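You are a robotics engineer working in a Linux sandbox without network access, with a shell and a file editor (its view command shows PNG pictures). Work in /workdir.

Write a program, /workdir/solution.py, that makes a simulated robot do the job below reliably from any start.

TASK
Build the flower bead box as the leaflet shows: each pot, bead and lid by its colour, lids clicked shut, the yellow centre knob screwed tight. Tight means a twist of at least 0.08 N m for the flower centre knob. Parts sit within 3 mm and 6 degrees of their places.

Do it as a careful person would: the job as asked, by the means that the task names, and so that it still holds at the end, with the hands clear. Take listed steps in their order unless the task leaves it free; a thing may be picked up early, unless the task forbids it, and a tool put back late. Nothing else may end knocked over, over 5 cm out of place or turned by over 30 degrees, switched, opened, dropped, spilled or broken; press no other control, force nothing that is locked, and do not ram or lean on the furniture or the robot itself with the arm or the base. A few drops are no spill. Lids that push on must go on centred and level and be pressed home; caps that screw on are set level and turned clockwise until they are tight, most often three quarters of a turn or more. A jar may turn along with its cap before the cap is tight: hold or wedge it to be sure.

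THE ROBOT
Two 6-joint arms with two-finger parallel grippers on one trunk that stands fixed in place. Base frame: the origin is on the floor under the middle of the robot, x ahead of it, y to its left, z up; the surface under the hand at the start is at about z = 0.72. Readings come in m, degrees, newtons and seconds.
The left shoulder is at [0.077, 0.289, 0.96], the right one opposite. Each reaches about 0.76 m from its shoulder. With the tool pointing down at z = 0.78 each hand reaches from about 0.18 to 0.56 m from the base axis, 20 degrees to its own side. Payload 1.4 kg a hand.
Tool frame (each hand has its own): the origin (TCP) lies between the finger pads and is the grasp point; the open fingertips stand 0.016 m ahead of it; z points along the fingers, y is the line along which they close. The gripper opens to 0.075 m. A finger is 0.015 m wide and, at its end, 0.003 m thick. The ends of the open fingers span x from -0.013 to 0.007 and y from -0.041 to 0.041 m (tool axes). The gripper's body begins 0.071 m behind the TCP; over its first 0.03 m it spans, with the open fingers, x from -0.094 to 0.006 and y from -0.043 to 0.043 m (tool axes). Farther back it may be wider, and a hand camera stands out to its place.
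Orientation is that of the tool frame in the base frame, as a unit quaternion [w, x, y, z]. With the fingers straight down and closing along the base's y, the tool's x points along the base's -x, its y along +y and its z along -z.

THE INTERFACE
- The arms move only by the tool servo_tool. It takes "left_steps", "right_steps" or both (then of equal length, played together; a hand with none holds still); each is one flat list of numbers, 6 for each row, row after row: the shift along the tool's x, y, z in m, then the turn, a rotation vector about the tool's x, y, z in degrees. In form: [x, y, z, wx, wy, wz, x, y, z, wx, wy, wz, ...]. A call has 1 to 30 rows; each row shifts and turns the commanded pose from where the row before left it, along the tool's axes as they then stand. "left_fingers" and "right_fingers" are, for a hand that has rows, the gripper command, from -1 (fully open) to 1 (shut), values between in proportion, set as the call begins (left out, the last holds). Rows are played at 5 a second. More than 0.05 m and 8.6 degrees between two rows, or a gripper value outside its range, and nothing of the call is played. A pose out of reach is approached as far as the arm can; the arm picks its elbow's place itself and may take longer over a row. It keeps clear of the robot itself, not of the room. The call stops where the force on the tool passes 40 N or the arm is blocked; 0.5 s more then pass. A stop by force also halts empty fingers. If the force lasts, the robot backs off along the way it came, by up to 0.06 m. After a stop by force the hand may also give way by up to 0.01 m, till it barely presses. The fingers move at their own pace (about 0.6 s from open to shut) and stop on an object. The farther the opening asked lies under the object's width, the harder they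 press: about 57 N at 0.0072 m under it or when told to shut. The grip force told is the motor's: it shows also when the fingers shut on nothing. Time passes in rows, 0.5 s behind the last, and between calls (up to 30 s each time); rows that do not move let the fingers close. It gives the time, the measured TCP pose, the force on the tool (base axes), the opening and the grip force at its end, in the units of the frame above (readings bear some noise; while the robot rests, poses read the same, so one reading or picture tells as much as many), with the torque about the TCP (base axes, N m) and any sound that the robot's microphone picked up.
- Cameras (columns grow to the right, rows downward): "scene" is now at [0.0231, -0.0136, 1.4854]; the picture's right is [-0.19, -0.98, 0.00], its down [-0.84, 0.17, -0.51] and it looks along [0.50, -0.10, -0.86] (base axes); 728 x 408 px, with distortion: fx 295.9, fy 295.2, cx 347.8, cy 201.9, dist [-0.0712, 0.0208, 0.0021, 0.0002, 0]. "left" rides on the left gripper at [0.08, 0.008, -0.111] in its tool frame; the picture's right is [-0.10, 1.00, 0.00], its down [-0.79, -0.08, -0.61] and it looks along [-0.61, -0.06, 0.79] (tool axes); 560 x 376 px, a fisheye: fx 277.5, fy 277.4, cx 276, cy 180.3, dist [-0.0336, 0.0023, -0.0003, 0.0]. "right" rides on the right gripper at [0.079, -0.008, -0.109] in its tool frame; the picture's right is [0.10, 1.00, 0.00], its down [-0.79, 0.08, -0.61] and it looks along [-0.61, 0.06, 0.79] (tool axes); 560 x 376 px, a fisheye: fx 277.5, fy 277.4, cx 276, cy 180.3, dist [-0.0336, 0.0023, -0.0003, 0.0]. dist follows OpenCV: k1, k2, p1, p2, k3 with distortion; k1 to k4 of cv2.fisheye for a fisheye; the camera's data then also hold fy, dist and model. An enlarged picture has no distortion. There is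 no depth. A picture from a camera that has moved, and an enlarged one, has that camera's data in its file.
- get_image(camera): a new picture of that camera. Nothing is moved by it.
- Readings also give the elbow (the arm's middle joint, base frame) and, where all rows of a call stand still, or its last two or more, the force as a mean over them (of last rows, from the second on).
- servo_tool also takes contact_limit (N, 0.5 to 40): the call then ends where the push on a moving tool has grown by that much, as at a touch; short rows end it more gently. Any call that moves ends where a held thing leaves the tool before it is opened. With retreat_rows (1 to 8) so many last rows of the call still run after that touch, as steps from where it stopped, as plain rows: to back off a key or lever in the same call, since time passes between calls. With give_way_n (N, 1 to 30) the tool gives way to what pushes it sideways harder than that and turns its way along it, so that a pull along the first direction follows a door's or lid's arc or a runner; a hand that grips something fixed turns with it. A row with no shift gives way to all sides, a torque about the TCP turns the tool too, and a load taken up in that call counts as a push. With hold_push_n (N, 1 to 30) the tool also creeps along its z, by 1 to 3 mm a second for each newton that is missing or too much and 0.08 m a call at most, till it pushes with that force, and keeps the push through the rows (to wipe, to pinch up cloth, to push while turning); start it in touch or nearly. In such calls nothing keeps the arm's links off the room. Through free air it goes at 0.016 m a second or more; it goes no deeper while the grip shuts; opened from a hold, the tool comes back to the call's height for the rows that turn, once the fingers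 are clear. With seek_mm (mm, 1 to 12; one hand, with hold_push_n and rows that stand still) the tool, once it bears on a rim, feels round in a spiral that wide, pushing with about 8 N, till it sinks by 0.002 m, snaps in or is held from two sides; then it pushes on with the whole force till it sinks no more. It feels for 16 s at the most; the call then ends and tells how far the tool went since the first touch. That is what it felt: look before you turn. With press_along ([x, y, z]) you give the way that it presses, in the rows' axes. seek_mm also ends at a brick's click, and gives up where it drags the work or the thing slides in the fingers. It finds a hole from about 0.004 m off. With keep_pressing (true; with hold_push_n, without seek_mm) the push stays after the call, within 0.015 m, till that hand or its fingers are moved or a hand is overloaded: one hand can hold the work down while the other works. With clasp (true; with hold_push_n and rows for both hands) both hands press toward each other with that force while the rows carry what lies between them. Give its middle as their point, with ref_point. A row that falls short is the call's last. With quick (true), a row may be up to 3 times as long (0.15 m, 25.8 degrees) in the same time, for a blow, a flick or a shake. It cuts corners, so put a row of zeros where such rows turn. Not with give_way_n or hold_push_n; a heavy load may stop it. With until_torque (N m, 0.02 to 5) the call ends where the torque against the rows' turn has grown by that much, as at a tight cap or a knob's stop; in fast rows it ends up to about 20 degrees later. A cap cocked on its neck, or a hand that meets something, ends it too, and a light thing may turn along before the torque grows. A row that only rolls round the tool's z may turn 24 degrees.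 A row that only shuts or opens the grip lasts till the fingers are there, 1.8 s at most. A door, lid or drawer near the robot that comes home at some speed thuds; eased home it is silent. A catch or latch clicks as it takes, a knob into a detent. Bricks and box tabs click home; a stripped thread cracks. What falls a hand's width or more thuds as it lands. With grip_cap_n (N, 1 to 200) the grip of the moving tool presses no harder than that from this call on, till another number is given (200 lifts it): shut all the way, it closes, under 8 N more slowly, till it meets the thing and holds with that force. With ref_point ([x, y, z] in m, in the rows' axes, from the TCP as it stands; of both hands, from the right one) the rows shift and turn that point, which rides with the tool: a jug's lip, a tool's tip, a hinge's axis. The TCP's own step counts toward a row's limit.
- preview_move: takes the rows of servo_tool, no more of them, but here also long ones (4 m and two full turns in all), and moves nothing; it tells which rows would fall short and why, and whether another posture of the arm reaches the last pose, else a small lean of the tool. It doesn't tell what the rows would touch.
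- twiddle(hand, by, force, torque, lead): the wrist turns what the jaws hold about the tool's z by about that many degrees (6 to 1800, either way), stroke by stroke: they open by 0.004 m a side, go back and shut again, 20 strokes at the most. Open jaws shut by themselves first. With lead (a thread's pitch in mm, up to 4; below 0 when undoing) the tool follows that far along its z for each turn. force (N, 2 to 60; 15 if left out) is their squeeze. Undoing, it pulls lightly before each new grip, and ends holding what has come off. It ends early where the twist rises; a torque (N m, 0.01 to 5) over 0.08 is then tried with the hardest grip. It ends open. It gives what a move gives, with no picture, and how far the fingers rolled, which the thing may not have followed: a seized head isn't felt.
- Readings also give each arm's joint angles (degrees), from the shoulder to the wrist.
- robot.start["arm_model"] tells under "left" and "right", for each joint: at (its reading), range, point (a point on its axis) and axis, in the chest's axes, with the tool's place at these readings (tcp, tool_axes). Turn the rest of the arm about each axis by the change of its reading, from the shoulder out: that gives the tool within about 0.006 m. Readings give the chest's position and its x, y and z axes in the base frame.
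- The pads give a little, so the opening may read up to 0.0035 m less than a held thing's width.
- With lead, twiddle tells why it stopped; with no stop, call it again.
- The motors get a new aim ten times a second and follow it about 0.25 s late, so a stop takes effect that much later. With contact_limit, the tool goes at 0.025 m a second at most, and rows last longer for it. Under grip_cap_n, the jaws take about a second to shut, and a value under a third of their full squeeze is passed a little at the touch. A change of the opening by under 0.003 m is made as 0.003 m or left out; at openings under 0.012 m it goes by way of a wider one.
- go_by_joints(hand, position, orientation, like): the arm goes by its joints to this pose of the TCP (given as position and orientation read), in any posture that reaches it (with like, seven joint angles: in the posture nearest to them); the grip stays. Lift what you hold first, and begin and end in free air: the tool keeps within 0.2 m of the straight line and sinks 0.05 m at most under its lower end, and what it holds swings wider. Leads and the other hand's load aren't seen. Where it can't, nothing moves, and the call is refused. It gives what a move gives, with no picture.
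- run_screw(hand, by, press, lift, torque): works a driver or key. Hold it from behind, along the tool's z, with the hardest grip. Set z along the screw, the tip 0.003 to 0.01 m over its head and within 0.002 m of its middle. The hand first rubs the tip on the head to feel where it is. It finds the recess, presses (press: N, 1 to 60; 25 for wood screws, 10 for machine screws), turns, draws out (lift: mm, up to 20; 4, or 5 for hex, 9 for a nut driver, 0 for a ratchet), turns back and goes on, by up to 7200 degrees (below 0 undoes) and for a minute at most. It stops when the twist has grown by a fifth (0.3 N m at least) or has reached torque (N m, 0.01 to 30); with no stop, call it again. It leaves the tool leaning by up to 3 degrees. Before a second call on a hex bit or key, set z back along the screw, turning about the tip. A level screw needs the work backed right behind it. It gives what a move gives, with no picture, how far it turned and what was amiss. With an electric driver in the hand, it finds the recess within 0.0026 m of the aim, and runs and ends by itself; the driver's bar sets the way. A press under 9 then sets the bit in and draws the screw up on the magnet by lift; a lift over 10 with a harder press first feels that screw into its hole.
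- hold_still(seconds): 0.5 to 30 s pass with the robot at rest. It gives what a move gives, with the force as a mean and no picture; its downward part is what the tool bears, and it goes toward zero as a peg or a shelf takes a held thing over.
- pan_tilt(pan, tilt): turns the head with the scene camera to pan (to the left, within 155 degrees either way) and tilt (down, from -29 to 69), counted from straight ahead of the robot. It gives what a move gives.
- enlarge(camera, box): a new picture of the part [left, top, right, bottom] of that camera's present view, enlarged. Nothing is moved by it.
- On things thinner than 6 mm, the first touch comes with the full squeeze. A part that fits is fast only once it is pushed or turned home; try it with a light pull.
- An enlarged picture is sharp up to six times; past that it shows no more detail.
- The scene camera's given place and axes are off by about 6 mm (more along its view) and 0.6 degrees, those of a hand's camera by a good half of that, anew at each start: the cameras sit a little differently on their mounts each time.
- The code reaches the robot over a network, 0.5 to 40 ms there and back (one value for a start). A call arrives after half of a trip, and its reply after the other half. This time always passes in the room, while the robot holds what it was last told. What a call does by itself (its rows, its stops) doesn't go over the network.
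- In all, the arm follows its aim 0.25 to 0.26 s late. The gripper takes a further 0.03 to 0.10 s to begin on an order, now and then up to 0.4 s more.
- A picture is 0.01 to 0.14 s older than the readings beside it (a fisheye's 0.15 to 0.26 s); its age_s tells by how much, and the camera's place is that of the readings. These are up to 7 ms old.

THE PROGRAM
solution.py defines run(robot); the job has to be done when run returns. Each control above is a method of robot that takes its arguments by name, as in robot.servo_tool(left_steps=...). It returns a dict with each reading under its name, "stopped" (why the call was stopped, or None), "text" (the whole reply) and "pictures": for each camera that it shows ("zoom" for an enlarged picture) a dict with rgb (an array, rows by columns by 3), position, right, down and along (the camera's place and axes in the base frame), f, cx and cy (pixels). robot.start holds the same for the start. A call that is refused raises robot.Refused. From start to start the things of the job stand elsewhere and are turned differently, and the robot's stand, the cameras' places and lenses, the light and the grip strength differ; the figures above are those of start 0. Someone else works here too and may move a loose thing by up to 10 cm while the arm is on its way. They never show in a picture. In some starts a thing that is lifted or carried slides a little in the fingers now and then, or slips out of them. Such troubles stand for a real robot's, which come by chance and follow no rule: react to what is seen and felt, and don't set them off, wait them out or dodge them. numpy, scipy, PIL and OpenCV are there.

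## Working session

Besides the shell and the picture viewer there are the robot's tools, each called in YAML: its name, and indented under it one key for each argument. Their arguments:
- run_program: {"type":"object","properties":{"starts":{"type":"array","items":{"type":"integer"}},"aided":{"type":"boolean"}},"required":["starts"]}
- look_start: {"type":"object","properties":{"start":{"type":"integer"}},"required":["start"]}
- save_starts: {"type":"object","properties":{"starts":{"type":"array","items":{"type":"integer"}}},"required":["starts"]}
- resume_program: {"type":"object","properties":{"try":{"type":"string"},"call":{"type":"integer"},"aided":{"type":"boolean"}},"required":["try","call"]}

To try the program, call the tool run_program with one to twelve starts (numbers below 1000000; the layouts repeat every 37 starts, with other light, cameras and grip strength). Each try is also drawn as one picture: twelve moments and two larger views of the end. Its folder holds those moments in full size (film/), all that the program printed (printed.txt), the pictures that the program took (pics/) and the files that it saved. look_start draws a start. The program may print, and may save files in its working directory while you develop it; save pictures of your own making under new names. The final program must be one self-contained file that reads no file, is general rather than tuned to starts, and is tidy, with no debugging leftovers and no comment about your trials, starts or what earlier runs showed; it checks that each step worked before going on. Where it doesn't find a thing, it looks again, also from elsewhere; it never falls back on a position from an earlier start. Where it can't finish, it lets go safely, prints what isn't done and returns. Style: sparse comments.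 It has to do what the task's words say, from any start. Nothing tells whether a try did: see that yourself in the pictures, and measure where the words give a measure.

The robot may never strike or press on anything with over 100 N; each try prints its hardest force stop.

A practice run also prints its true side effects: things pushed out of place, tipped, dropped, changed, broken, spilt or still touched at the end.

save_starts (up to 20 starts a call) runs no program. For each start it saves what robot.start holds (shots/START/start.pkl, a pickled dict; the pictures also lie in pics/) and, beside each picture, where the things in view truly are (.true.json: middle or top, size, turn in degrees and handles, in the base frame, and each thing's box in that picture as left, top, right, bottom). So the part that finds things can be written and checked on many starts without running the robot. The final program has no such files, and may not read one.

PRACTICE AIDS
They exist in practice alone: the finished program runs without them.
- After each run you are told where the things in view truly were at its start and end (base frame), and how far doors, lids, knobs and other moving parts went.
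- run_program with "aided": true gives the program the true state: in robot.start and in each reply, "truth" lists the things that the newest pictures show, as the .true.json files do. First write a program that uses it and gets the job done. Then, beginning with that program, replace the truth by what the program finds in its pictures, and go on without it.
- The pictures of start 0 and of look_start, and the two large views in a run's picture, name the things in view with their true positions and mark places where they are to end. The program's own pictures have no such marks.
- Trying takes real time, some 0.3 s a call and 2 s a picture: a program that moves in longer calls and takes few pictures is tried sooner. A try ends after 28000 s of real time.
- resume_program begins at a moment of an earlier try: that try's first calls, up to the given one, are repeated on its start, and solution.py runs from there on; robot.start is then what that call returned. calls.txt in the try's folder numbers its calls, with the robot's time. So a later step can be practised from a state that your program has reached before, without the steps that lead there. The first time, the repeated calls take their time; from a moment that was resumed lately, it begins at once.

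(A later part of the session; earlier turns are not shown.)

```bash
cd /workdir; ls; wc -l src/*; cat src/10_geom.py src/20_shapes.py
```

```text
build.py
cal.py
cal_008_start1.pkl
cal_008_start18.pkl
dbg.py
dev
drv1.py
geo.py
geo2.py
geo3.py
lib.py
m.png
m1.png
m2.png
m3.png
mont.py
pics
pl1.py
plot.py
rect.py
runs
shots
solution.py
src
start0
summ.py
summ2.py
t1.py
t2.py
t3.py
t4.py
t5.py
t6.py
t7.py
t8.py
  123 src/10_geom.py
  120 src/20_shapes.py
  201 src/30_picture.py
  275 src/40_arm.py
  143 src/50_scene.py
  127 src/60_plan.py
  302 src/70_job.py
 1291 total
"""Builds the flower bead box: foot, five pots, five beads, five lids and the centre knob.

Lengths are in metres and angles in degrees. Poses are 4x4 matrices. The scene camera gives the
layout; the hand cameras calibrate the arms and guide every grasp and insertion.
"""
import itertools
import re

import cv2
import numpy as np
from scipy.optimize import least_squares
from scipy.spatial import ConvexHull
from scipy.spatial.transform import Rotation

MM = 0.001
TABLE = 0.72
MAT = TABLE + 6 * MM
COLOURS = ("red", "purple", "blue", "teal", "orange")  # anticlockwise round the foot
UP = np.array([0.0, 0.0, 1.0])


class Trouble(Exception):
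    """A step did not go as planned."""


# ---------------------------------------------------------------- geometry

def unit(v):
    return v / (np.linalg.norm(v, axis=-1, keepdims=True) + 1e-12)


def wrap(angle):
    return (angle + 180) % 360 - 180


def shift(x=0.0, y=0.0, z=0.0):
    xyz = np.stack(np.broadcast_arrays(x, y, z), -1)
    T = np.tile(np.eye(4), xyz.shape[:-1] + (1, 1))
    T[..., :3, 3] = xyz
    return T


def turn(axis, angle):
    a = np.radians(angle)
    i, j = {"x": (1, 2), "y": (2, 0), "z": (0, 1)}[axis]
    T = np.tile(np.eye(4), np.shape(a) + (1, 1))
    T[..., i, i] = T[..., j, j] = np.cos(a)
    T[..., j, i] = np.sin(a)
    T[..., i, j] = -np.sin(a)
    return T


def spin(vector):
    T = np.eye(4)
    T[:3, :3] = cv2.Rodrigues(np.radians(np.asarray(vector, float)))[0]
    return T


def rotvec(T):
    return Rotation.from_matrix(T[..., :3, :3]).as_rotvec(degrees=True)


def inv(T):
    return np.linalg.inv(T)


def apply(T, points):
    return np.asarray(points) @ np.swapaxes(T[..., :3, :3], -1, -2) + (
        T[..., :3, 3] if T.ndim == 2 else T[..., None, :3, 3])


def origin(T):
    return T[..., :3, 3]


def placed(T, position):
    T = T.copy()
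    T[..., :3, 3] = position
    return T


def yaw_of(T):
    return np.degrees(np.arctan2(T[..., 1, 0], T[..., 0, 0]))


def tilt_of(T):
    return np.degrees(np.arccos(np.clip(T[..., 2, 2], -1, 1)))


def level(T):
    return shift(*origin(T)) @ turn("z", yaw_of(T))


def raised(T, height):
    return shift(z=height) @ T


def apart(a, b):
    return np.linalg.norm(np.asarray(a)[..., :2] - np.asarray(b)[..., :2], axis=-1)


def circle(radius, n=32):
    a = np.arange(n) * 2 * np.pi / n
    return np.c_[np.cos(a), np.sin(a)] * np.reshape(radius, (-1, 1))


def normals(outline):
    d = unit(np.roll(outline, -1, 0) - outline)
    return np.c_[d[:, 1], -d[:, 0]]


def grow(outline, by):
    n = normals(outline)
    m = np.roll(n, 1, 0)
    return outline + by * (n + m) / (1 + (n * m).sum(1))[:, None]


def lift(outline, *heights):
    return np.vstack([np.c_[outline, np.full(len(outline), z)] for z in heights])


def planes(points):
    return np.unique(ConvexHull(points).equations.round(7), axis=0)
# ---------------------------------------------------------------- shapes

def line(points, step, closed=False, outward=None):
    """Edge samples: place, direction, and the normal of a face that must be in view (or zero)."""
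    rows = []
    ends = np.roll(points, -1, 0) if closed else points[1:]
    for i, (a, b) in enumerate(zip(points, ends)):
        n = max(1, int(round(np.linalg.norm(b - a) / step)))
        face = np.zeros(3) if outward is None else outward[i]
        rows += [np.r_[a + (b - a) * (k + 0.5) / n, unit(b - a), face] for k in range(n)]
    return np.array(rows)


def ring(outline, z, side=0, step=2 * MM):
    """A level edge; side 1 where its wall faces the eye, -1 where it faces away, 0 all round."""
    return line(lift(outline, z), step, True, side * lift(normals(outline), 0))


def moved(E, T):
    return np.c_[apply(T, E[:, :3]), E[:, 3:6] @ T[:3, :3].T, E[:, 6:9] @ T[:3, :3].T]


class Shape:
    def __init__(self, edges, bodies=(), hides=None):
        self.fixed = np.vstack(edges)
        self.bodies = [planes(b) for b in bodies]
        self.corners = np.vstack(bodies) if bodies else None
        self.solids = self.bodies if hides is None else [planes(b) for b in hides]

    def edges(self, eye):
        return self.fixed

    def solids_at(self, T):
        return [s @ inv(T) for s in self.solids]

    def distance(self, T, points):
        local = apply(inv(T), points.reshape(-1, 3))
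        near = np.min([(local @ b[:, :3].T + b[:, 3]).max(1) for b in self.bodies], 0)
        return near.reshape(points.shape[:-1])


class Bead(Shape):
    """A barrel: its outline moves with the eye. The origin is its middle."""

    def __init__(self, waist=9.35 * MM, flat=6 * MM, half=8 * MM, mouth=3.44 * MM):
        faces = [line(lift(circle(r, 24), z), 1, True, np.tile(UP * np.sign(z), (24, 1)))
                 for r in (flat, mouth) for z in (half, -half)]
        body = np.vstack([lift(circle(flat, 12), half, -half), lift(circle(waist, 12), half / 3, -half / 3)])
        super().__init__(faces, [body], [])
        self.half = half
        self.radii = np.array([waist, waist, half / np.sqrt(1 - (flat / waist) ** 2)])

    def edges(self, eye):
        e = eye / self.radii
        u = unit(np.cross(e, [0.3, 0.9, 0.1]))
        basis = np.array([u, np.cross(unit(e), u)]) * np.sqrt(1 - 1 / (e @ e))
        rim = (circle(1, 48) @ basis + e / (e @ e)) * self.radii
        E = np.c_[rim, unit(np.roll(rim, -1, 0) - np.roll(rim, 1, 0)), np.zeros((48, 3))]
        return np.vstack([self.fixed, E[np.abs(rim[:, 2]) < 0.95 * self.half]])


ARC = np.radians(np.arange(-6, 7) * 21)
PETAL = np.vstack([np.c_[np.cos(ARC), np.sin(ARC)] * 23, [[-35, 5], [-35, -5]]]) * MM
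SEATS = {c: turn("z", 72 * i) @ shift(59 * MM, 0, 11 * MM) for i, c in enumerate(COLOURS)}


def make_pot(height=24 * MM, wall=3.08 * MM):
    edges = [ring(PETAL, height), ring(grow(PETAL, -wall), height), ring(PETAL, 1 * MM, 1)]
    return Shape(edges, [lift(PETAL, 0, height)])


def make_lid(top=7.5 * MM, under=6.4 * MM, gem=23 * MM, table=4.46 * MM):
    edges = [ring(PETAL, top, -1), ring(PETAL, under, 1), ring(circle(table, 8), gem, step=1 * MM)]
    stone = np.vstack([lift(circle(7.5 * MM, 8), top, 19 * MM), lift(circle(table, 8), gem)])
    return Shape(edges, [lift(PETAL, 0, top), stone])


def make_knob(flange=27 * MM, thick=2.9 * MM, top=18.7 * MM, grip=14.7 * MM, wave=0.72 * MM):
    lobes = circle(grip + wave * np.cos(np.arange(80) * np.pi / 4), 80)
    edges = [ring(circle(flange), thick), ring(circle(flange), 0, 1), ring(lobes, top)]
    return Shape(edges, [lift(circle(flange, 16), 0, thick), lift(circle(grip + wave, 16), thick, top)],
                 [lift(circle(grip, 16), thick, top)])


def make_foot():
    lobe = np.vstack([ring(circle(33.1 * MM), 9 * MM, step=3 * MM), ring(circle(33.1 * MM), 2 * MM, 1, 3 * MM)])
    seat = np.vstack([ring(circle(11.9 * MM, 24), 11 * MM), lobe[lobe[:, 0] > -3 * MM],
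                      ring(grow(PETAL, 3.4 * MM), 16.9 * MM, step=4 * MM),
                      ring(grow(PETAL, 1.85 * MM), 17.35 * MM, step=4 * MM)])
    spots = [T @ shift(z=-11 * MM) for T in SEATS.values()]
    edges = [moved(seat, T) for T in spots] + [ring(circle(12 * MM), 39.6 * MM), ring(circle(3 * MM, 16), 49.7 * MM)]
    post = [lift(circle(12 * MM, 16), 0, 39.6 * MM), lift(circle(4 * MM, 8), 39.6 * MM, 49.7 * MM)]
    return Shape(edges, post + [apply(T, lift(circle(33 * MM, 12), 0, 17 * MM)) for T in spots], post)


def make_fingertips(gap):
    lines = (((4, 0, 16), (-4, 0, 16), 1), ((-8, 0, 12), (-20, 0, -3), 2),
             ((7, 3.54, 12), (7, 6.38, -4), 1.4), ((7, 1.7, 16.1), (7, 2.7, 16.1), 0.25))
    return Shape([line((np.array([a, b]) * MM + [0, gap / 2, 0]) * [1, side, 1], step * MM)
                  for a, b, step in lines for side in (1, -1)])


def finger(gap, side):
    """Points on one finger, in the tool frame, from its tip to its base."""
    points = []
    for s in (0, 3, 7, 12, 18, 26, 36, 48, 62, 77):
        for k in np.linspace(0, 1, 3 + s // 10):
            x = 7 - k * (11 + min(s, 4) + 0.8 * s)
            points += [(x, y, 16 - s) for y in (0, 3 + s * (0.2 + 0.22 * k * min(s / 40, 1)))]
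    return (np.array(points) * MM + [0, gap / 2, 0]) * [1, side, 1]


def hand_points(gap):
    body = itertools.product((-94, -44, 6), (-48, 0, 48), (-71, -100))
    camera = itertools.product((62, 102), (-28, 28), (-98, -140))
    motor = lift(circle(38, 8) + [-44, 0], -130, -170, -210)
    return np.vstack([finger(gap, 1), finger(gap, -1), np.vstack([*body, *camera, motor]) * MM])


SHAPES = {"pot": make_pot(), "lid": make_lid(), "bead": Bead(), "knob": make_knob(), "foot": make_foot()}
```

```bash
cd /workdir; cat src/30_picture.py src/40_arm.py
```

```text
# ---------------------------------------------------------------- pictures

HUES = {  # hue from, hue to, least saturation
    "red": (347, 368, 0.5), "orange": (11, 35, 0.55), "yellow": (41, 58, 0.55), "teal": (166, 190, 0.45),
    "blue": (210, 234, 0.5), "purple": (241, 268, 0.28), "pink": (308, 343, 0.17), "mat": (150, 190, 0.2),
}


class Picture:
    def __init__(self, data, white=None):
        self.rgb = np.ascontiguousarray(data["rgb"])
        u, _, v = np.linalg.svd(np.array([data["right"], data["down"], data["along"]]).T)
        self.pose = shift(*data["position"])
        self.pose[:3, :3] = u @ v
        self.f = np.array([data["f"], data.get("fy", data["f"])])
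        self.centre = np.array([data["cx"], data["cy"]])
        self.size = np.array(self.rgb.shape[1::-1])
        self.model, self.k = data.get("model"), data.get("dist")
        self.smooth = cv2.GaussianBlur(self.rgb.astype(np.float32), (0, 0), 0.9)
        self.white = self.grey() if white is None else white
        self.blockers = []
        self.slopes = {}

    def grey(self):
        px = self.smooth.reshape(-1, 3)
        top = px.max(1)
        px = px[(top - px.min(1) < 0.22 * top) & (top < 250)]
        return np.median(px[px.mean(1) > 0.7 * np.percentile(px.mean(1), 90)], 0)

    @property
    def eye(self):
        return origin(self.pose)

    def pixel(self, X):
        k = self.k
        if self.model == "fisheye":
            r = np.hypot(X[..., 0], X[..., 1]) + 1e-12
            a = np.arctan2(r, X[..., 2])
            u = X[..., :2] * (a * np.polyval([k[3], k[2], k[1], k[0], 1], a * a) / r)[..., None]
        else:
            u = X[..., :2] / np.maximum(X[..., 2:], 1e-3)
            if self.model == "radial":
                x, y = u[..., 0], u[..., 1]
                r2 = x * x + y * y
                g = np.polyval([k[4], k[1], k[0], 1], r2)
                u = np.stack([x * g + 2 * k[2] * x * y + k[3] * (r2 + 2 * x * x),
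                              y * g + k[2] * (r2 + 2 * y * y) + 2 * k[3] * x * y], -1)
        return u * self.f + self.centre

    def project(self, points):
        return self.pixel((np.asarray(points, float) - self.eye) @ self.pose[:3, :3])

    def ground(self, uv, z):
        """Where the ray through a pixel meets the height z."""
        X = np.r_[(np.asarray(uv) - self.centre) / self.f, 1.0]
        for _ in range(40):
            X[:2] += (uv - self.pixel(X)) / self.f
        d = self.pose[:3, :3] @ X
        return self.eye + d * (z - self.eye[2]) / min(d[2], -1e-3)

    def scale(self, point):
        """Metres per pixel at a point."""
        return np.linalg.norm(point - self.eye) / self.f[0]

    def inside(self, uv, margin=4):
        return ((uv >= margin) & (uv < self.size - margin)).all(-1)

    def mask(self, colour):
        if not hasattr(self, "hsv"):
            self.hsv = cv2.cvtColor((self.smooth / self.white).astype(np.float32), cv2.COLOR_RGB2HSV)
        low, high, saturation = HUES[colour]
        h, s, v = np.moveaxis(self.hsv, -1, 0)
        found = ((h - low) % 360 < high - low) & (s > saturation) & (v > 0.08)
        return cv2.morphologyEx(found.astype(np.uint8), cv2.MORPH_OPEN, np.ones((3, 3), np.uint8))

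    def blobs(self, colour, z):
        """(place, area, cut by the picture's edge) for each patch of a colour, holes filled."""
        found = []
        for contour in cv2.findContours(self.mask(colour), cv2.RETR_EXTERNAL, cv2.CHAIN_APPROX_NONE)[0]:
            m = cv2.moments(contour)
            if m["m00"] > 12:
                p = self.ground(np.array([m["m10"], m["m01"]]) / m["m00"], z)
                area = (m["m00"] + len(contour) / 2) * self.scale(p) ** 2
                found.append((p, area, not self.inside(contour[:, 0], 2).all()))
        return found

    def sample(self, image, uv):
        flat = uv.reshape(len(uv), -1, 2).astype(np.float32)
        values = cv2.remap(image, flat[..., 0], flat[..., 1], cv2.INTER_LINEAR, borderMode=cv2.BORDER_REPLICATE)
        return values.reshape(*uv.shape[:-1], -1)

    def share(self, colour, points):
        """The share of these points that shows the colour."""
        uv = self.project(points)
        uv = uv[self.inside(uv) & ~self.hidden(points)]
        return self.sample(self.mask(colour), uv).mean() if len(uv) else 0.0

    def hidden(self, points, more=()):
        out = np.zeros(len(points), bool)
        for solid in [*self.blockers, *more]:
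            a = points @ solid[:, :3].T + solid[:, 3] + 0.2 * MM
            b = solid[:, :3] @ self.eye + solid[:, 3] + 0.2 * MM
            t = a / np.where(np.abs(a - b) < 1e-12, 1e-12, a - b)
            enter = np.where(a > 0, np.where(b > 0, 2, t), 0).max(1)
            out |= enter < np.where((a <= 0) & (b > 0), t, 1).min(1)
        return out

    def edges(self, shape, T):
        """The shape's edge samples that this picture can show."""
        eye = apply(inv(T), self.eye)
        E = shape.edges(eye)
        facing = (unit(eye - E[:, :3]) * E[:, 6:9]).sum(1)
        E = E[facing > -1e-9]
        P = apply(T, E[:, :3])
        return E[self.inside(self.project(P)) & ~self.hidden(P, shape.solids_at(T))]

    def trace(self, E, T):
        P = apply(T, E[:, :3])
        uv = self.project(P)
        return uv, unit(self.project(P + 1e-4 * E[:, 3:6] @ T[:3, :3].T) - uv)

    def match(self, shape, poses, reach, cell=0.6 * MM):
        """Slides each pose across the picture; gives (score, pose), the best first."""
        step = max(1, int(round(cell / self.scale(origin(poses[0])))))
        if step not in self.slopes:
            small = cv2.resize(self.smooth, None, fx=1 / step, fy=1 / step, interpolation=cv2.INTER_AREA)
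            small = cv2.GaussianBlur(small, (0, 0), 0.6) if step > 1 else small
            gx, gy = cv2.Sobel(small, -1, 1, 0) / 8, cv2.Sobel(small, -1, 0, 1) / 8
            g = np.stack([np.linalg.norm(gx * np.cos(a) + gy * np.sin(a), axis=2)
                          for a in np.arange(12) * np.pi / 12])
            g /= g + 5
            self.slopes[step] = g - 0.8 * g.mean(0)
        k = max(1, int(reach / self.scale(origin(poses[0])) / step))
        windows = np.lib.stride_tricks.sliding_window_view(
            np.pad(self.slopes[step], ((0, 0), (k, k + 1), (k, k + 1))), (2 * k + 1, 2 * k + 1), (1, 2))
        found = []
        for T in poses:
            E = self.edges(shape, T)
            if len(E) < 12:
                continue
            uv, along = self.trace(E, T)
            way = np.round(np.arctan2(-along[:, 0], along[:, 1]) / np.pi * 12).astype(int) % 12
            i, j = np.round((uv + 0.5) / step - 0.5).astype(int).T
            score = windows[way, j, i].mean(0)
            v, u = np.unravel_index(score.argmax(), score.shape)
            depth = (origin(T) - self.eye) @ self.pose[:3, 2]
            move = self.pose[:3, :2] @ (np.array([u - k, v - k]) * step / self.f) * depth
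            found.append((score.max(), shift(*move) @ T))
        return sorted(found, key=lambda item: -item[0])

    def fit(self, shape, T, reach=1.5 * MM, slack=(0.02, 0.02, 0.02, 10, 10, 10), about=None):
        """Pulls the shape's edges onto the picture's; gives the pose and the share of edges found."""
        about = T if about is None else about
        stiff = 1 / np.r_[slack[:3], np.radians(slack[3:])] ** 2
        first = max(reach / self.scale(origin(T)), 2)
        for sigma in np.geomspace(first, 1, int(np.log(first) / 0.45) + 2):
            E = self.edges(shape, T)
            if len(E) < 12:
                return T, 0.0
            uv, along = self.trace(E, T)
            across = np.c_[along[:, 1], -along[:, 0]]
            s = np.arange(-int(2.5 * sigma + 3), int(2.5 * sigma + 3) + 1)
            grid = (uv[:, None, None] + s[:, None, None] * across[:, None, None]
                    + np.linspace(-2.5, 2.5, 5)[:, None] * along[:, None, None])
            profile = self.sample(self.smooth, grid).mean(2)
            g = np.linalg.norm(profile[:, 2:] - profile[:, :-2], axis=2) / 2
            a, b, c = g[:, :-2], g[:, 1:-1], g[:, 2:]
            strength = np.where((b >= a) & (b > c), b * b / (b * b + 6), 0)
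            peaks = s[2:-2] + np.clip(0.5 * (a - c) / np.minimum(a - 2 * b + c, -1e-6), -1, 1)
            peaks += (uv * across).sum(1)[:, None]
            for _ in range(3):
                P = apply(T, E[:, :3])
                now = self.project(P)
                miss = peaks - (now * across).sum(1)[:, None]
                best = np.arange(len(E)), (strength * np.exp(-0.5 * (miss / sigma) ** 2)).argmax(1)
                miss = miss[best]
                weight = strength[best] / (1 + (1.5 * miss / sigma) ** 2) ** 2 / (2 * sigma) ** 2
                G = np.stack([((self.project(P + 1e-5 * d) - now) * across).sum(1) * 1e5 for d in np.eye(3)], 1)
                J = np.c_[G, np.cross(P - origin(T), G)]
                back = np.r_[origin(about) - origin(T), np.radians(rotvec(about @ inv(T)))]
                d = np.linalg.solve((J.T * weight) @ J + np.diag(stiff), J.T @ (weight * miss) + stiff * back)
                T = placed(spin(np.degrees(d[3:])) @ T, origin(T) + d[:3])
        self.last = (E, now + miss[:, None] * across, across, weight)  #D
        return T, np.mean((np.abs(miss) < 1.5) & (strength[best] > 0.2))

    def locate(self, shape, T, reach=3 * MM, depth=0.01, yaws=(0,), tilt=0, slack=None, poses=None):
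        """Searches round a pose: sideways by reach, along the view by the share depth."""
        size = np.ptp(shape.fixed[:, :3], axis=0).max()
        scales = 1 + np.linspace(-depth, depth, 1 + 2 * int(round(depth * size / (3 * MM) + 0.3 * (depth > 0))))
        tilts = [spin([a, b, 0]) for a, b in itertools.product({-tilt, 0, tilt}, repeat=2)]
        poses = [t @ T @ turn("z", a) for a in yaws for t in tilts] if poses is None else poses
        poses = [placed(P, self.eye + (origin(T) - self.eye) * s) for P in poses for s in scales]
        cell = np.clip(size / 100, 0.35 * MM, 1.1 * MM)
        slack = (0.02, 0.02, 0.02, 10, 10, 10) if slack is None else slack
        best = T, 0.0
        for _, guess in self.match(shape, poses, reach, cell)[:3]:
            found = self.fit(shape, guess, 2 * cell, slack, placed(guess, origin(T)))
            best = max(best, found, key=lambda item: item[1])
            if best[1] > 0.8:
                break
        return best
# ---------------------------------------------------------------- one arm

JOINTS = [0, 1, 3, 4, 5, 6]
OPEN = 75 * MM
DOWN = turn("y", 180)
PLATE = (0.16, 0.88)  # the robot's own mounting plate: front edge and top
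TIP = np.array([0, 0, 10 * MM])


def tool(position, yaw, lean=0.0):
    """The tool pointing down, its camera on the near side at yaw 0; a lean points it ahead."""
    return shift(*position) @ turn("z", yaw) @ turn("y", -np.asarray(lean)) @ DOWN


class Arm:
    def __init__(self, robot, hand):
        self.robot, self.hand = robot, hand
        self.side = 1 if hand == "left" else -1
        model = robot.start["arm_model"][hand]
        at, limits, point, axis = (np.array(model[k])[JOINTS] for k in ("at", "range", "point", "axis"))
        chest = np.array(robot.start["chest position"])[2] * UP
        self.low, self.high = limits.T
        self.base = np.r_[point[0, :2], point[1, 2]] + chest
        self.offset = apart(point[1], point[0])
        upper, fore = point[2] - point[1], point[3] - point[2]
        self.links = np.linalg.norm([upper, fore, np.cross(point[4] - point[3], axis[4])], axis=1)
        self.bend = at[2] - np.degrees(np.arccos(unit(upper) @ unit(fore)))
        self.reach = np.zeros(3)
        self.reach = apply(inv(self.forward(at)), np.array(model["tcp"]) + chest)
        self.aim = at
        self.error = np.zeros(12)  # joint zeros, base shift, camera tilt
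        self.lens_shift = np.zeros(3)
        self.sightings = []
        self.stick = np.tile([0.45, 1.5, 1.0, 0.85, 0.85, 0.7], (2, 1))  # friction, in degrees of aim
        self.read(robot.start)
        self.lens = Picture(robot.start["pictures"][hand])
        self.lens_mount = inv(self.reading) @ self.lens.pose
        self.white = self.lens.white
        self.held = None

    # ---- kinematics

    def forward(self, q):
        q = np.moveaxis(np.asarray(q, float), -1, 0)
        (a, b, c), s = self.links, self.side
        return (shift(*self.base) @ turn("z", -s * q[0]) @ shift(self.offset) @ turn("y", q[1]) @ shift(z=a)
                @ turn("y", q[2] - self.bend) @ shift(z=b) @ turn("y", q[3] + self.bend) @ shift(z=c)
                @ turn("x", s * (90 - q[4])) @ turn("z", -s * q[5]) @ shift(*self.reach))

    def backward(self, T):
        """Joint angles for tool poses; NaN where they are out of reach."""
        a, b, c = self.links
        wrist = origin(T @ shift(*-self.reach)) - self.base
        azimuth = np.degrees(np.arctan2(wrist[..., 1], wrist[..., 0]))
        R = turn("z", -azimuth) @ T
        pitch = np.arctan2(R[..., 0, 2], R[..., 2, 2]) % (2 * np.pi)
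        r = np.hypot(wrist[..., 0], wrist[..., 1]) - self.offset - c * np.sin(pitch)
        z = wrist[..., 2] - c * np.cos(pitch)
        cosine = (r * r + z * z - a * a - b * b) / (2 * a * b)
        elbow = np.arccos(np.where(np.abs(cosine) < 1, cosine, np.nan))
        q2 = np.degrees(np.arctan2(r, z) - np.arctan2(b * np.sin(elbow), a + b * np.cos(elbow)))
        q3 = np.degrees(elbow) + self.bend
        q5 = 90 + self.side * np.degrees(np.arcsin(np.clip(R[..., 1, 2], -1, 1)))
        q6 = self.side * np.degrees(np.arctan2(-R[..., 1, 0], R[..., 1, 1]))
        return np.stack([-self.side * azimuth, q2, q3, np.degrees(pitch) - q2 - q3, q5, q6], -1)

    def true(self, q, error=None):
        error = self.error if error is None else error
        return shift(*error[6:9] * MM) @ self.forward(q + error[:6])

    def joints(self, T):
        return self.backward(shift(*-self.error[6:9] * MM) @ T) - self.error[:6]

    def room(self, q):
        """Degrees to the nearest joint limit or to a straight elbow."""
        low = np.maximum(self.low, [-180, -180, self.bend + 12, -180, -180, -180])
        return np.nan_to_num(np.minimum(q - low, self.high - q).min(-1), nan=-90)

    @property
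    def pose(self):
        return self.true(self.q)

    def read(self, reply):
        """Takes a reply in; the pose reading refines the coarser joint readings."""
        self.reply = reply
        self.gap = reply[self.hand + "_finger_gap"]
        w, x, y, z = reply[self.hand + "_orientation"]
        T = shift(*reply[self.hand + "_position"])
        T[:3, :3] = Rotation.from_quat([x, y, z, w]).as_matrix()
        q = np.array(reply[self.hand + "_joint angles"])[JOINTS]
        near = self.forward(q + np.vstack([np.zeros(6), np.eye(6) * 0.01]))
        e = np.c_[(origin(T) - origin(near)) / 6e-5, rotvec(T @ inv(near)) / 0.04]
        J = (e[0] - e[1:]).T / 0.01
        self.q = q + np.linalg.solve(J.T @ J + np.eye(6) / 0.03 ** 2, J.T @ e[0])
        self.reading = placed(self.forward(self.q), origin(T))

    # ---- camera

    def lens_fix(self, error=None):
        error = self.error if error is None else error
        return shift(*TIP) @ spin(error[9:]) @ shift(*(self.lens_shift - TIP))

    def look(self, centre=None, radius=0.0):
        """A picture from the hand, enlarged round a point if one is given, in calibrated coordinates."""
        if centre is None:
            reply = self.robot.get_image(camera=self.hand)
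            data = reply["pictures"][self.hand]
        else:
            self.lens.pose = self.pose @ self.lens_fix() @ self.lens_mount
            uv = np.clip(self.lens.project(centre), 12, self.lens.size - 13)
            half = np.minimum(max(radius / self.lens.scale(centre), 45), np.minimum(uv, self.lens.size - 1 - uv))
            reply = self.robot.enlarge(camera=self.hand, box=[int(v) for v in (*(uv - half), *(uv + half))])
            data = reply["pictures"]["zoom"]
        self.read(reply)
        picture = Picture(data, self.white)
        picture.pose = self.pose @ self.lens_fix() @ inv(self.reading) @ picture.pose
        body = np.array(list(itertools.product((-94, 6), (-48, 48), (-64, -100)))) * MM
        near, far = (finger(self.gap, s) for s in (1, -1))
        picture.blockers = [planes(p) @ inv(self.pose) for p in (near, far, body)]
        keep_picture(self, data, picture)  #D
        return picture

    def find_fingertips(self):
        """Measures where the camera sits on the hand."""
        picture = self.look(apply(self.pose, TIP), 52 * MM)
        picture.blockers = []
        shape = make_fingertips(self.gap)
        T, quality = picture.locate(shape, self.pose, 14 * MM, 0.12, slack=(0.03, 0.03, 0.03, 0.2, 0.2, 0.2))
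        log("fingertips", self.hand, quality, apply(inv(self.pose) @ T, TIP) - TIP)  #D
        if quality > 0.8:
            self.lens_shift -= apply(inv(self.pose) @ T, TIP) - TIP
        return quality > 0.8

    def learn(self, T, height, mark, surveyed, spread):
        """Calibrates on a thing seen standing level; gives its pose in the new calibration."""
        seen = inv(self.pose @ self.lens_fix()) @ T
        self.sightings.append((self.q, seen, height, mark, surveyed, spread))
        q, X, height, marks, surveyed, spread = (np.array(column) for column in zip(*self.sightings))
        same = (marks[:, None] == marks) / spread ** 2
        same /= same.sum(1, keepdims=True)
        first = same.argmax(1)

        def misfit(error):
            P = self.true(q, error) @ self.lens_fix(error) @ X
            xy = origin(P)[:, :2]
            yaw = wrap(yaw_of(P) - yaw_of(P[first]))
            rows = np.c_[(xy - same @ xy) / (0.8 * MM), (origin(P)[:, 2] - height) / (0.8 * MM),
                         np.degrees(P[:, :2, 2]) / 0.2, (yaw - same @ yaw) / 0.25] / spread[:, None]
            anchor = np.nan_to_num(same @ xy - surveyed) / (3 * MM) * np.sqrt(same.diagonal())[:, None]
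            return np.r_[rows.ravel(), anchor.ravel(), error / ([2] * 3 + [3] * 3 + [10, 10, 3] + [0.4] * 3)]

        result = least_squares(misfit, self.error, loss="soft_l1", f_scale=2, diff_step=None, max_nfev=20)
        self.error = result.x
        log("  learn", self.hand, len(q), self.error.round(1), "last", result.fun[6 * len(q) - 6:6 * len(q)].round(1))  #D
        return self.pose @ self.lens_fix() @ seen

    # ---- motion

    def rows(self, aims):
        rows = []
        for aim in aims:
            aim = np.clip(aim, self.low + 0.5, self.high - 0.5)
            step = inv(self.forward(self.aim)) @ self.forward(aim)
            n = int(max(np.linalg.norm(origin(step)) / 0.045, np.linalg.norm(rotvec(step)) / 8)) + 1
            poses = self.forward(np.linspace(self.aim, aim, n + 1))
            steps = inv(poses[:-1]) @ poses[1:]
            rows += np.c_[origin(steps), rotvec(steps)].tolist()
            self.aim = aim
        return rows

    def play(self, aims, gap=None, **options):
        rows = self.rows(aims)
        if gap is not None:
            options[self.hand + "_fingers"] = float(np.clip(1 - 2 * gap / OPEN, -1, 1))
        for i in range(0, len(rows), 30):
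            self.read(self.robot.servo_tool(**{self.hand + "_steps": sum(rows[i:i + 30], [])}, **options))
            note_reply(self)  #D
            if self.reply["stopped"]:
                self.aim = None
                raise Trouble(self.reply["stopped"])

    def regain(self):
        """After a stop the robot's aim is unknown: rise a little and set it anew."""
        for _ in range(4):
            if self.aim is not None:
                return
            rise = self.reading[:3, :3].T @ UP * 0.012
            self.read(self.robot.servo_tool(**{self.hand + "_steps": [*rise.tolist(), 0.0, 0.0, 0.0] * 4}))
            x, y, z, w = Rotation.from_matrix(self.reading[:3, :3]).as_quat()
            aim, T = self.backward(self.reading), self.reading
            try:
                self.read(self.robot.go_by_joints(hand=self.hand, position=origin(T).tolist(), orientation=[w, x, y, z],
                                                  like=list(self.reply[self.hand + "_joint angles"])))
            except self.robot.Refused:
                continue
            self.aim = None if self.reply["stopped"] else aim
        if self.aim is None:
            raise Trouble("the %s arm is stuck" % self.hand)

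    def follow(self, path, pace, gap=None):
        """Runs along joint angles, leading each joint by its friction."""
        if not np.isfinite(path).all():
            raise Trouble("out of reach")
        steps = inv(self.forward(path[:-1])) @ self.forward(path[1:])
        length = np.r_[0, np.cumsum(np.maximum(np.linalg.norm(origin(steps), axis=1),
                                               np.linalg.norm(rotvec(steps), axis=1) * 0.005) + 1e-9)]
        t = np.linspace(0, 1, int(1.4 * length[-1] / pace) + 3)
        at = length[-1] * (1 - np.cos(np.pi * t)) / 2
        q = np.stack([np.interp(at, length, path[:, j]) for j in range(6)], 1)
        rate = np.diff(q, axis=0) / np.diff(at)[:, None] * min(length[-1], 0.03)
        lead = np.tanh(rate / 0.3) * 0.7 * np.where(rate > 0, self.stick[0], self.stick[1])
        self.play([*(q[1:] + lead), q[-1] + lead[-1], q[-1]], gap)

    def straight(self, start, goal, n=12):
        t = np.linspace(0, 1, n)[:, None]
        poses = self.true(start + t * (self.joints(goal) - start))
        return self.joints(placed(poses, origin(poses[0]) + t * (origin(goal) - origin(poses[0]))))

    def move(self, goal, pace=0.015, gap=None):
        self.follow(self.straight(self.q, goal), pace, gap)

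    def plate_room(self, q, gap):
        """How far the hand is from the mounting plate, both as it is and as the robot reads it."""
        points = np.concatenate([apply(T, hand_points(gap)) for T in (self.true(q), self.forward(q))], -2)
        return np.maximum(points[..., 0] - PLATE[0], points[..., 2] - PLATE[1]).min(-1)

    def travel(self, goal, floor, pace=0.035, gap=None):
        """Goes up to the height floor, across and down to the goal."""
        start, t = self.pose, np.linspace(0, 1, 30)[:, None]
        for height in floor + np.arange(0, 0.13, 0.02):
            a, b = (raised(T, max(height - T[2, 3], 0)) for T in (start, goal))
            across = self.joints(a) + t * (self.joints(b) - self.joints(a))
            poses = self.true(across)
            even = self.joints(raised(poses, a[2, 3] + t[:, 0] * (b[2, 3] - a[2, 3]) - poses[:, 2, 3]))
            across = np.where((self.room(even) > 0)[:, None], even, across)
            if np.isfinite(across).all() and self.plate_room(across, max(self.gap, gap or 0)).min() > -3 * MM:
                path = np.vstack([self.straight(self.q, a), across, self.straight(across[-1], goal)])
                return self.follow(path, pace, gap)
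        raise Trouble("no clear way for the %s arm" % self.hand)

    def nudge(self, change):
        """A short pulse past each joint's friction; the friction is learnt from the result."""
        before, moving = self.q, np.abs(change) > 0.035
        way = (change < 0).astype(int), np.arange(6)
        pulse = np.sign(change) * moving * (self.stick[way] + np.minimum(np.abs(change) * 1.3, np.abs(change) + 0.2))
        self.play([before + pulse, before + pulse, before + change * moving])
        got = (self.q - before) * np.sign(change)
        short = np.clip(0.6 * (np.abs(change) - got), -0.25, 0.2) + 0.04 * (got < 0.02)
        self.stick[way] = np.clip(self.stick[way] + moving * short, 0.1, 2.8)
        log("    nudge", change.round(2), (self.q - before).round(2))  #D

    def settle(self, goal, point=TIP, within=1.0 * MM, tilt=1.2, depth=None, tries=10):
        """Brings a point of the tool to its goal, if it can with the joints that move most evenly."""
        scale = np.array([within, within, depth or within, tilt, tilt, tilt])
        for _ in range(tries + 1):
            near = self.true(self.q + np.vstack([np.zeros(6), np.eye(6) * 0.01]))
            e = np.c_[apply(goal, point) - apply(near, [point])[:, 0], rotvec(goal @ inv(near))] / scale
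            worst = max(np.hypot(*e[0, :2]), np.hypot(*e[0, 3:5]), abs(e[0, 2]), abs(e[0, 5]))
            log("    settle", (e[0] * scale * [1e3, 1e3, 1e3, 1, 1, 1]).round(1))  #D
            if worst < 1 or _ == tries:
                return worst < 1
            weight = np.array([1, 1, 1, 0.15, 0.15, 0.5])
            J = (e[0] - e[1:]).T / 0.01
            for used in ([1, 3, 4, 5], [0, 1, 3, 4, 5], [1, 2, 3, 4, 5], [0, 1, 2, 3, 4, 5]):
                change = np.zeros(6)
                change[used] = np.linalg.lstsq(J[:, used] * weight[:, None], e[0] * weight, rcond=None)[0]
                if np.linalg.norm(e[0] - J @ change) < 0.75:
                    break
            self.nudge(change * min(1, 2.5 / np.abs(change).max()))

    def set_gap(self, gap):
        self.play([self.aim], gap)

    def shut(self, force):
        self.play([self.aim] * 2, 0.0, grip_cap_n=force)
```

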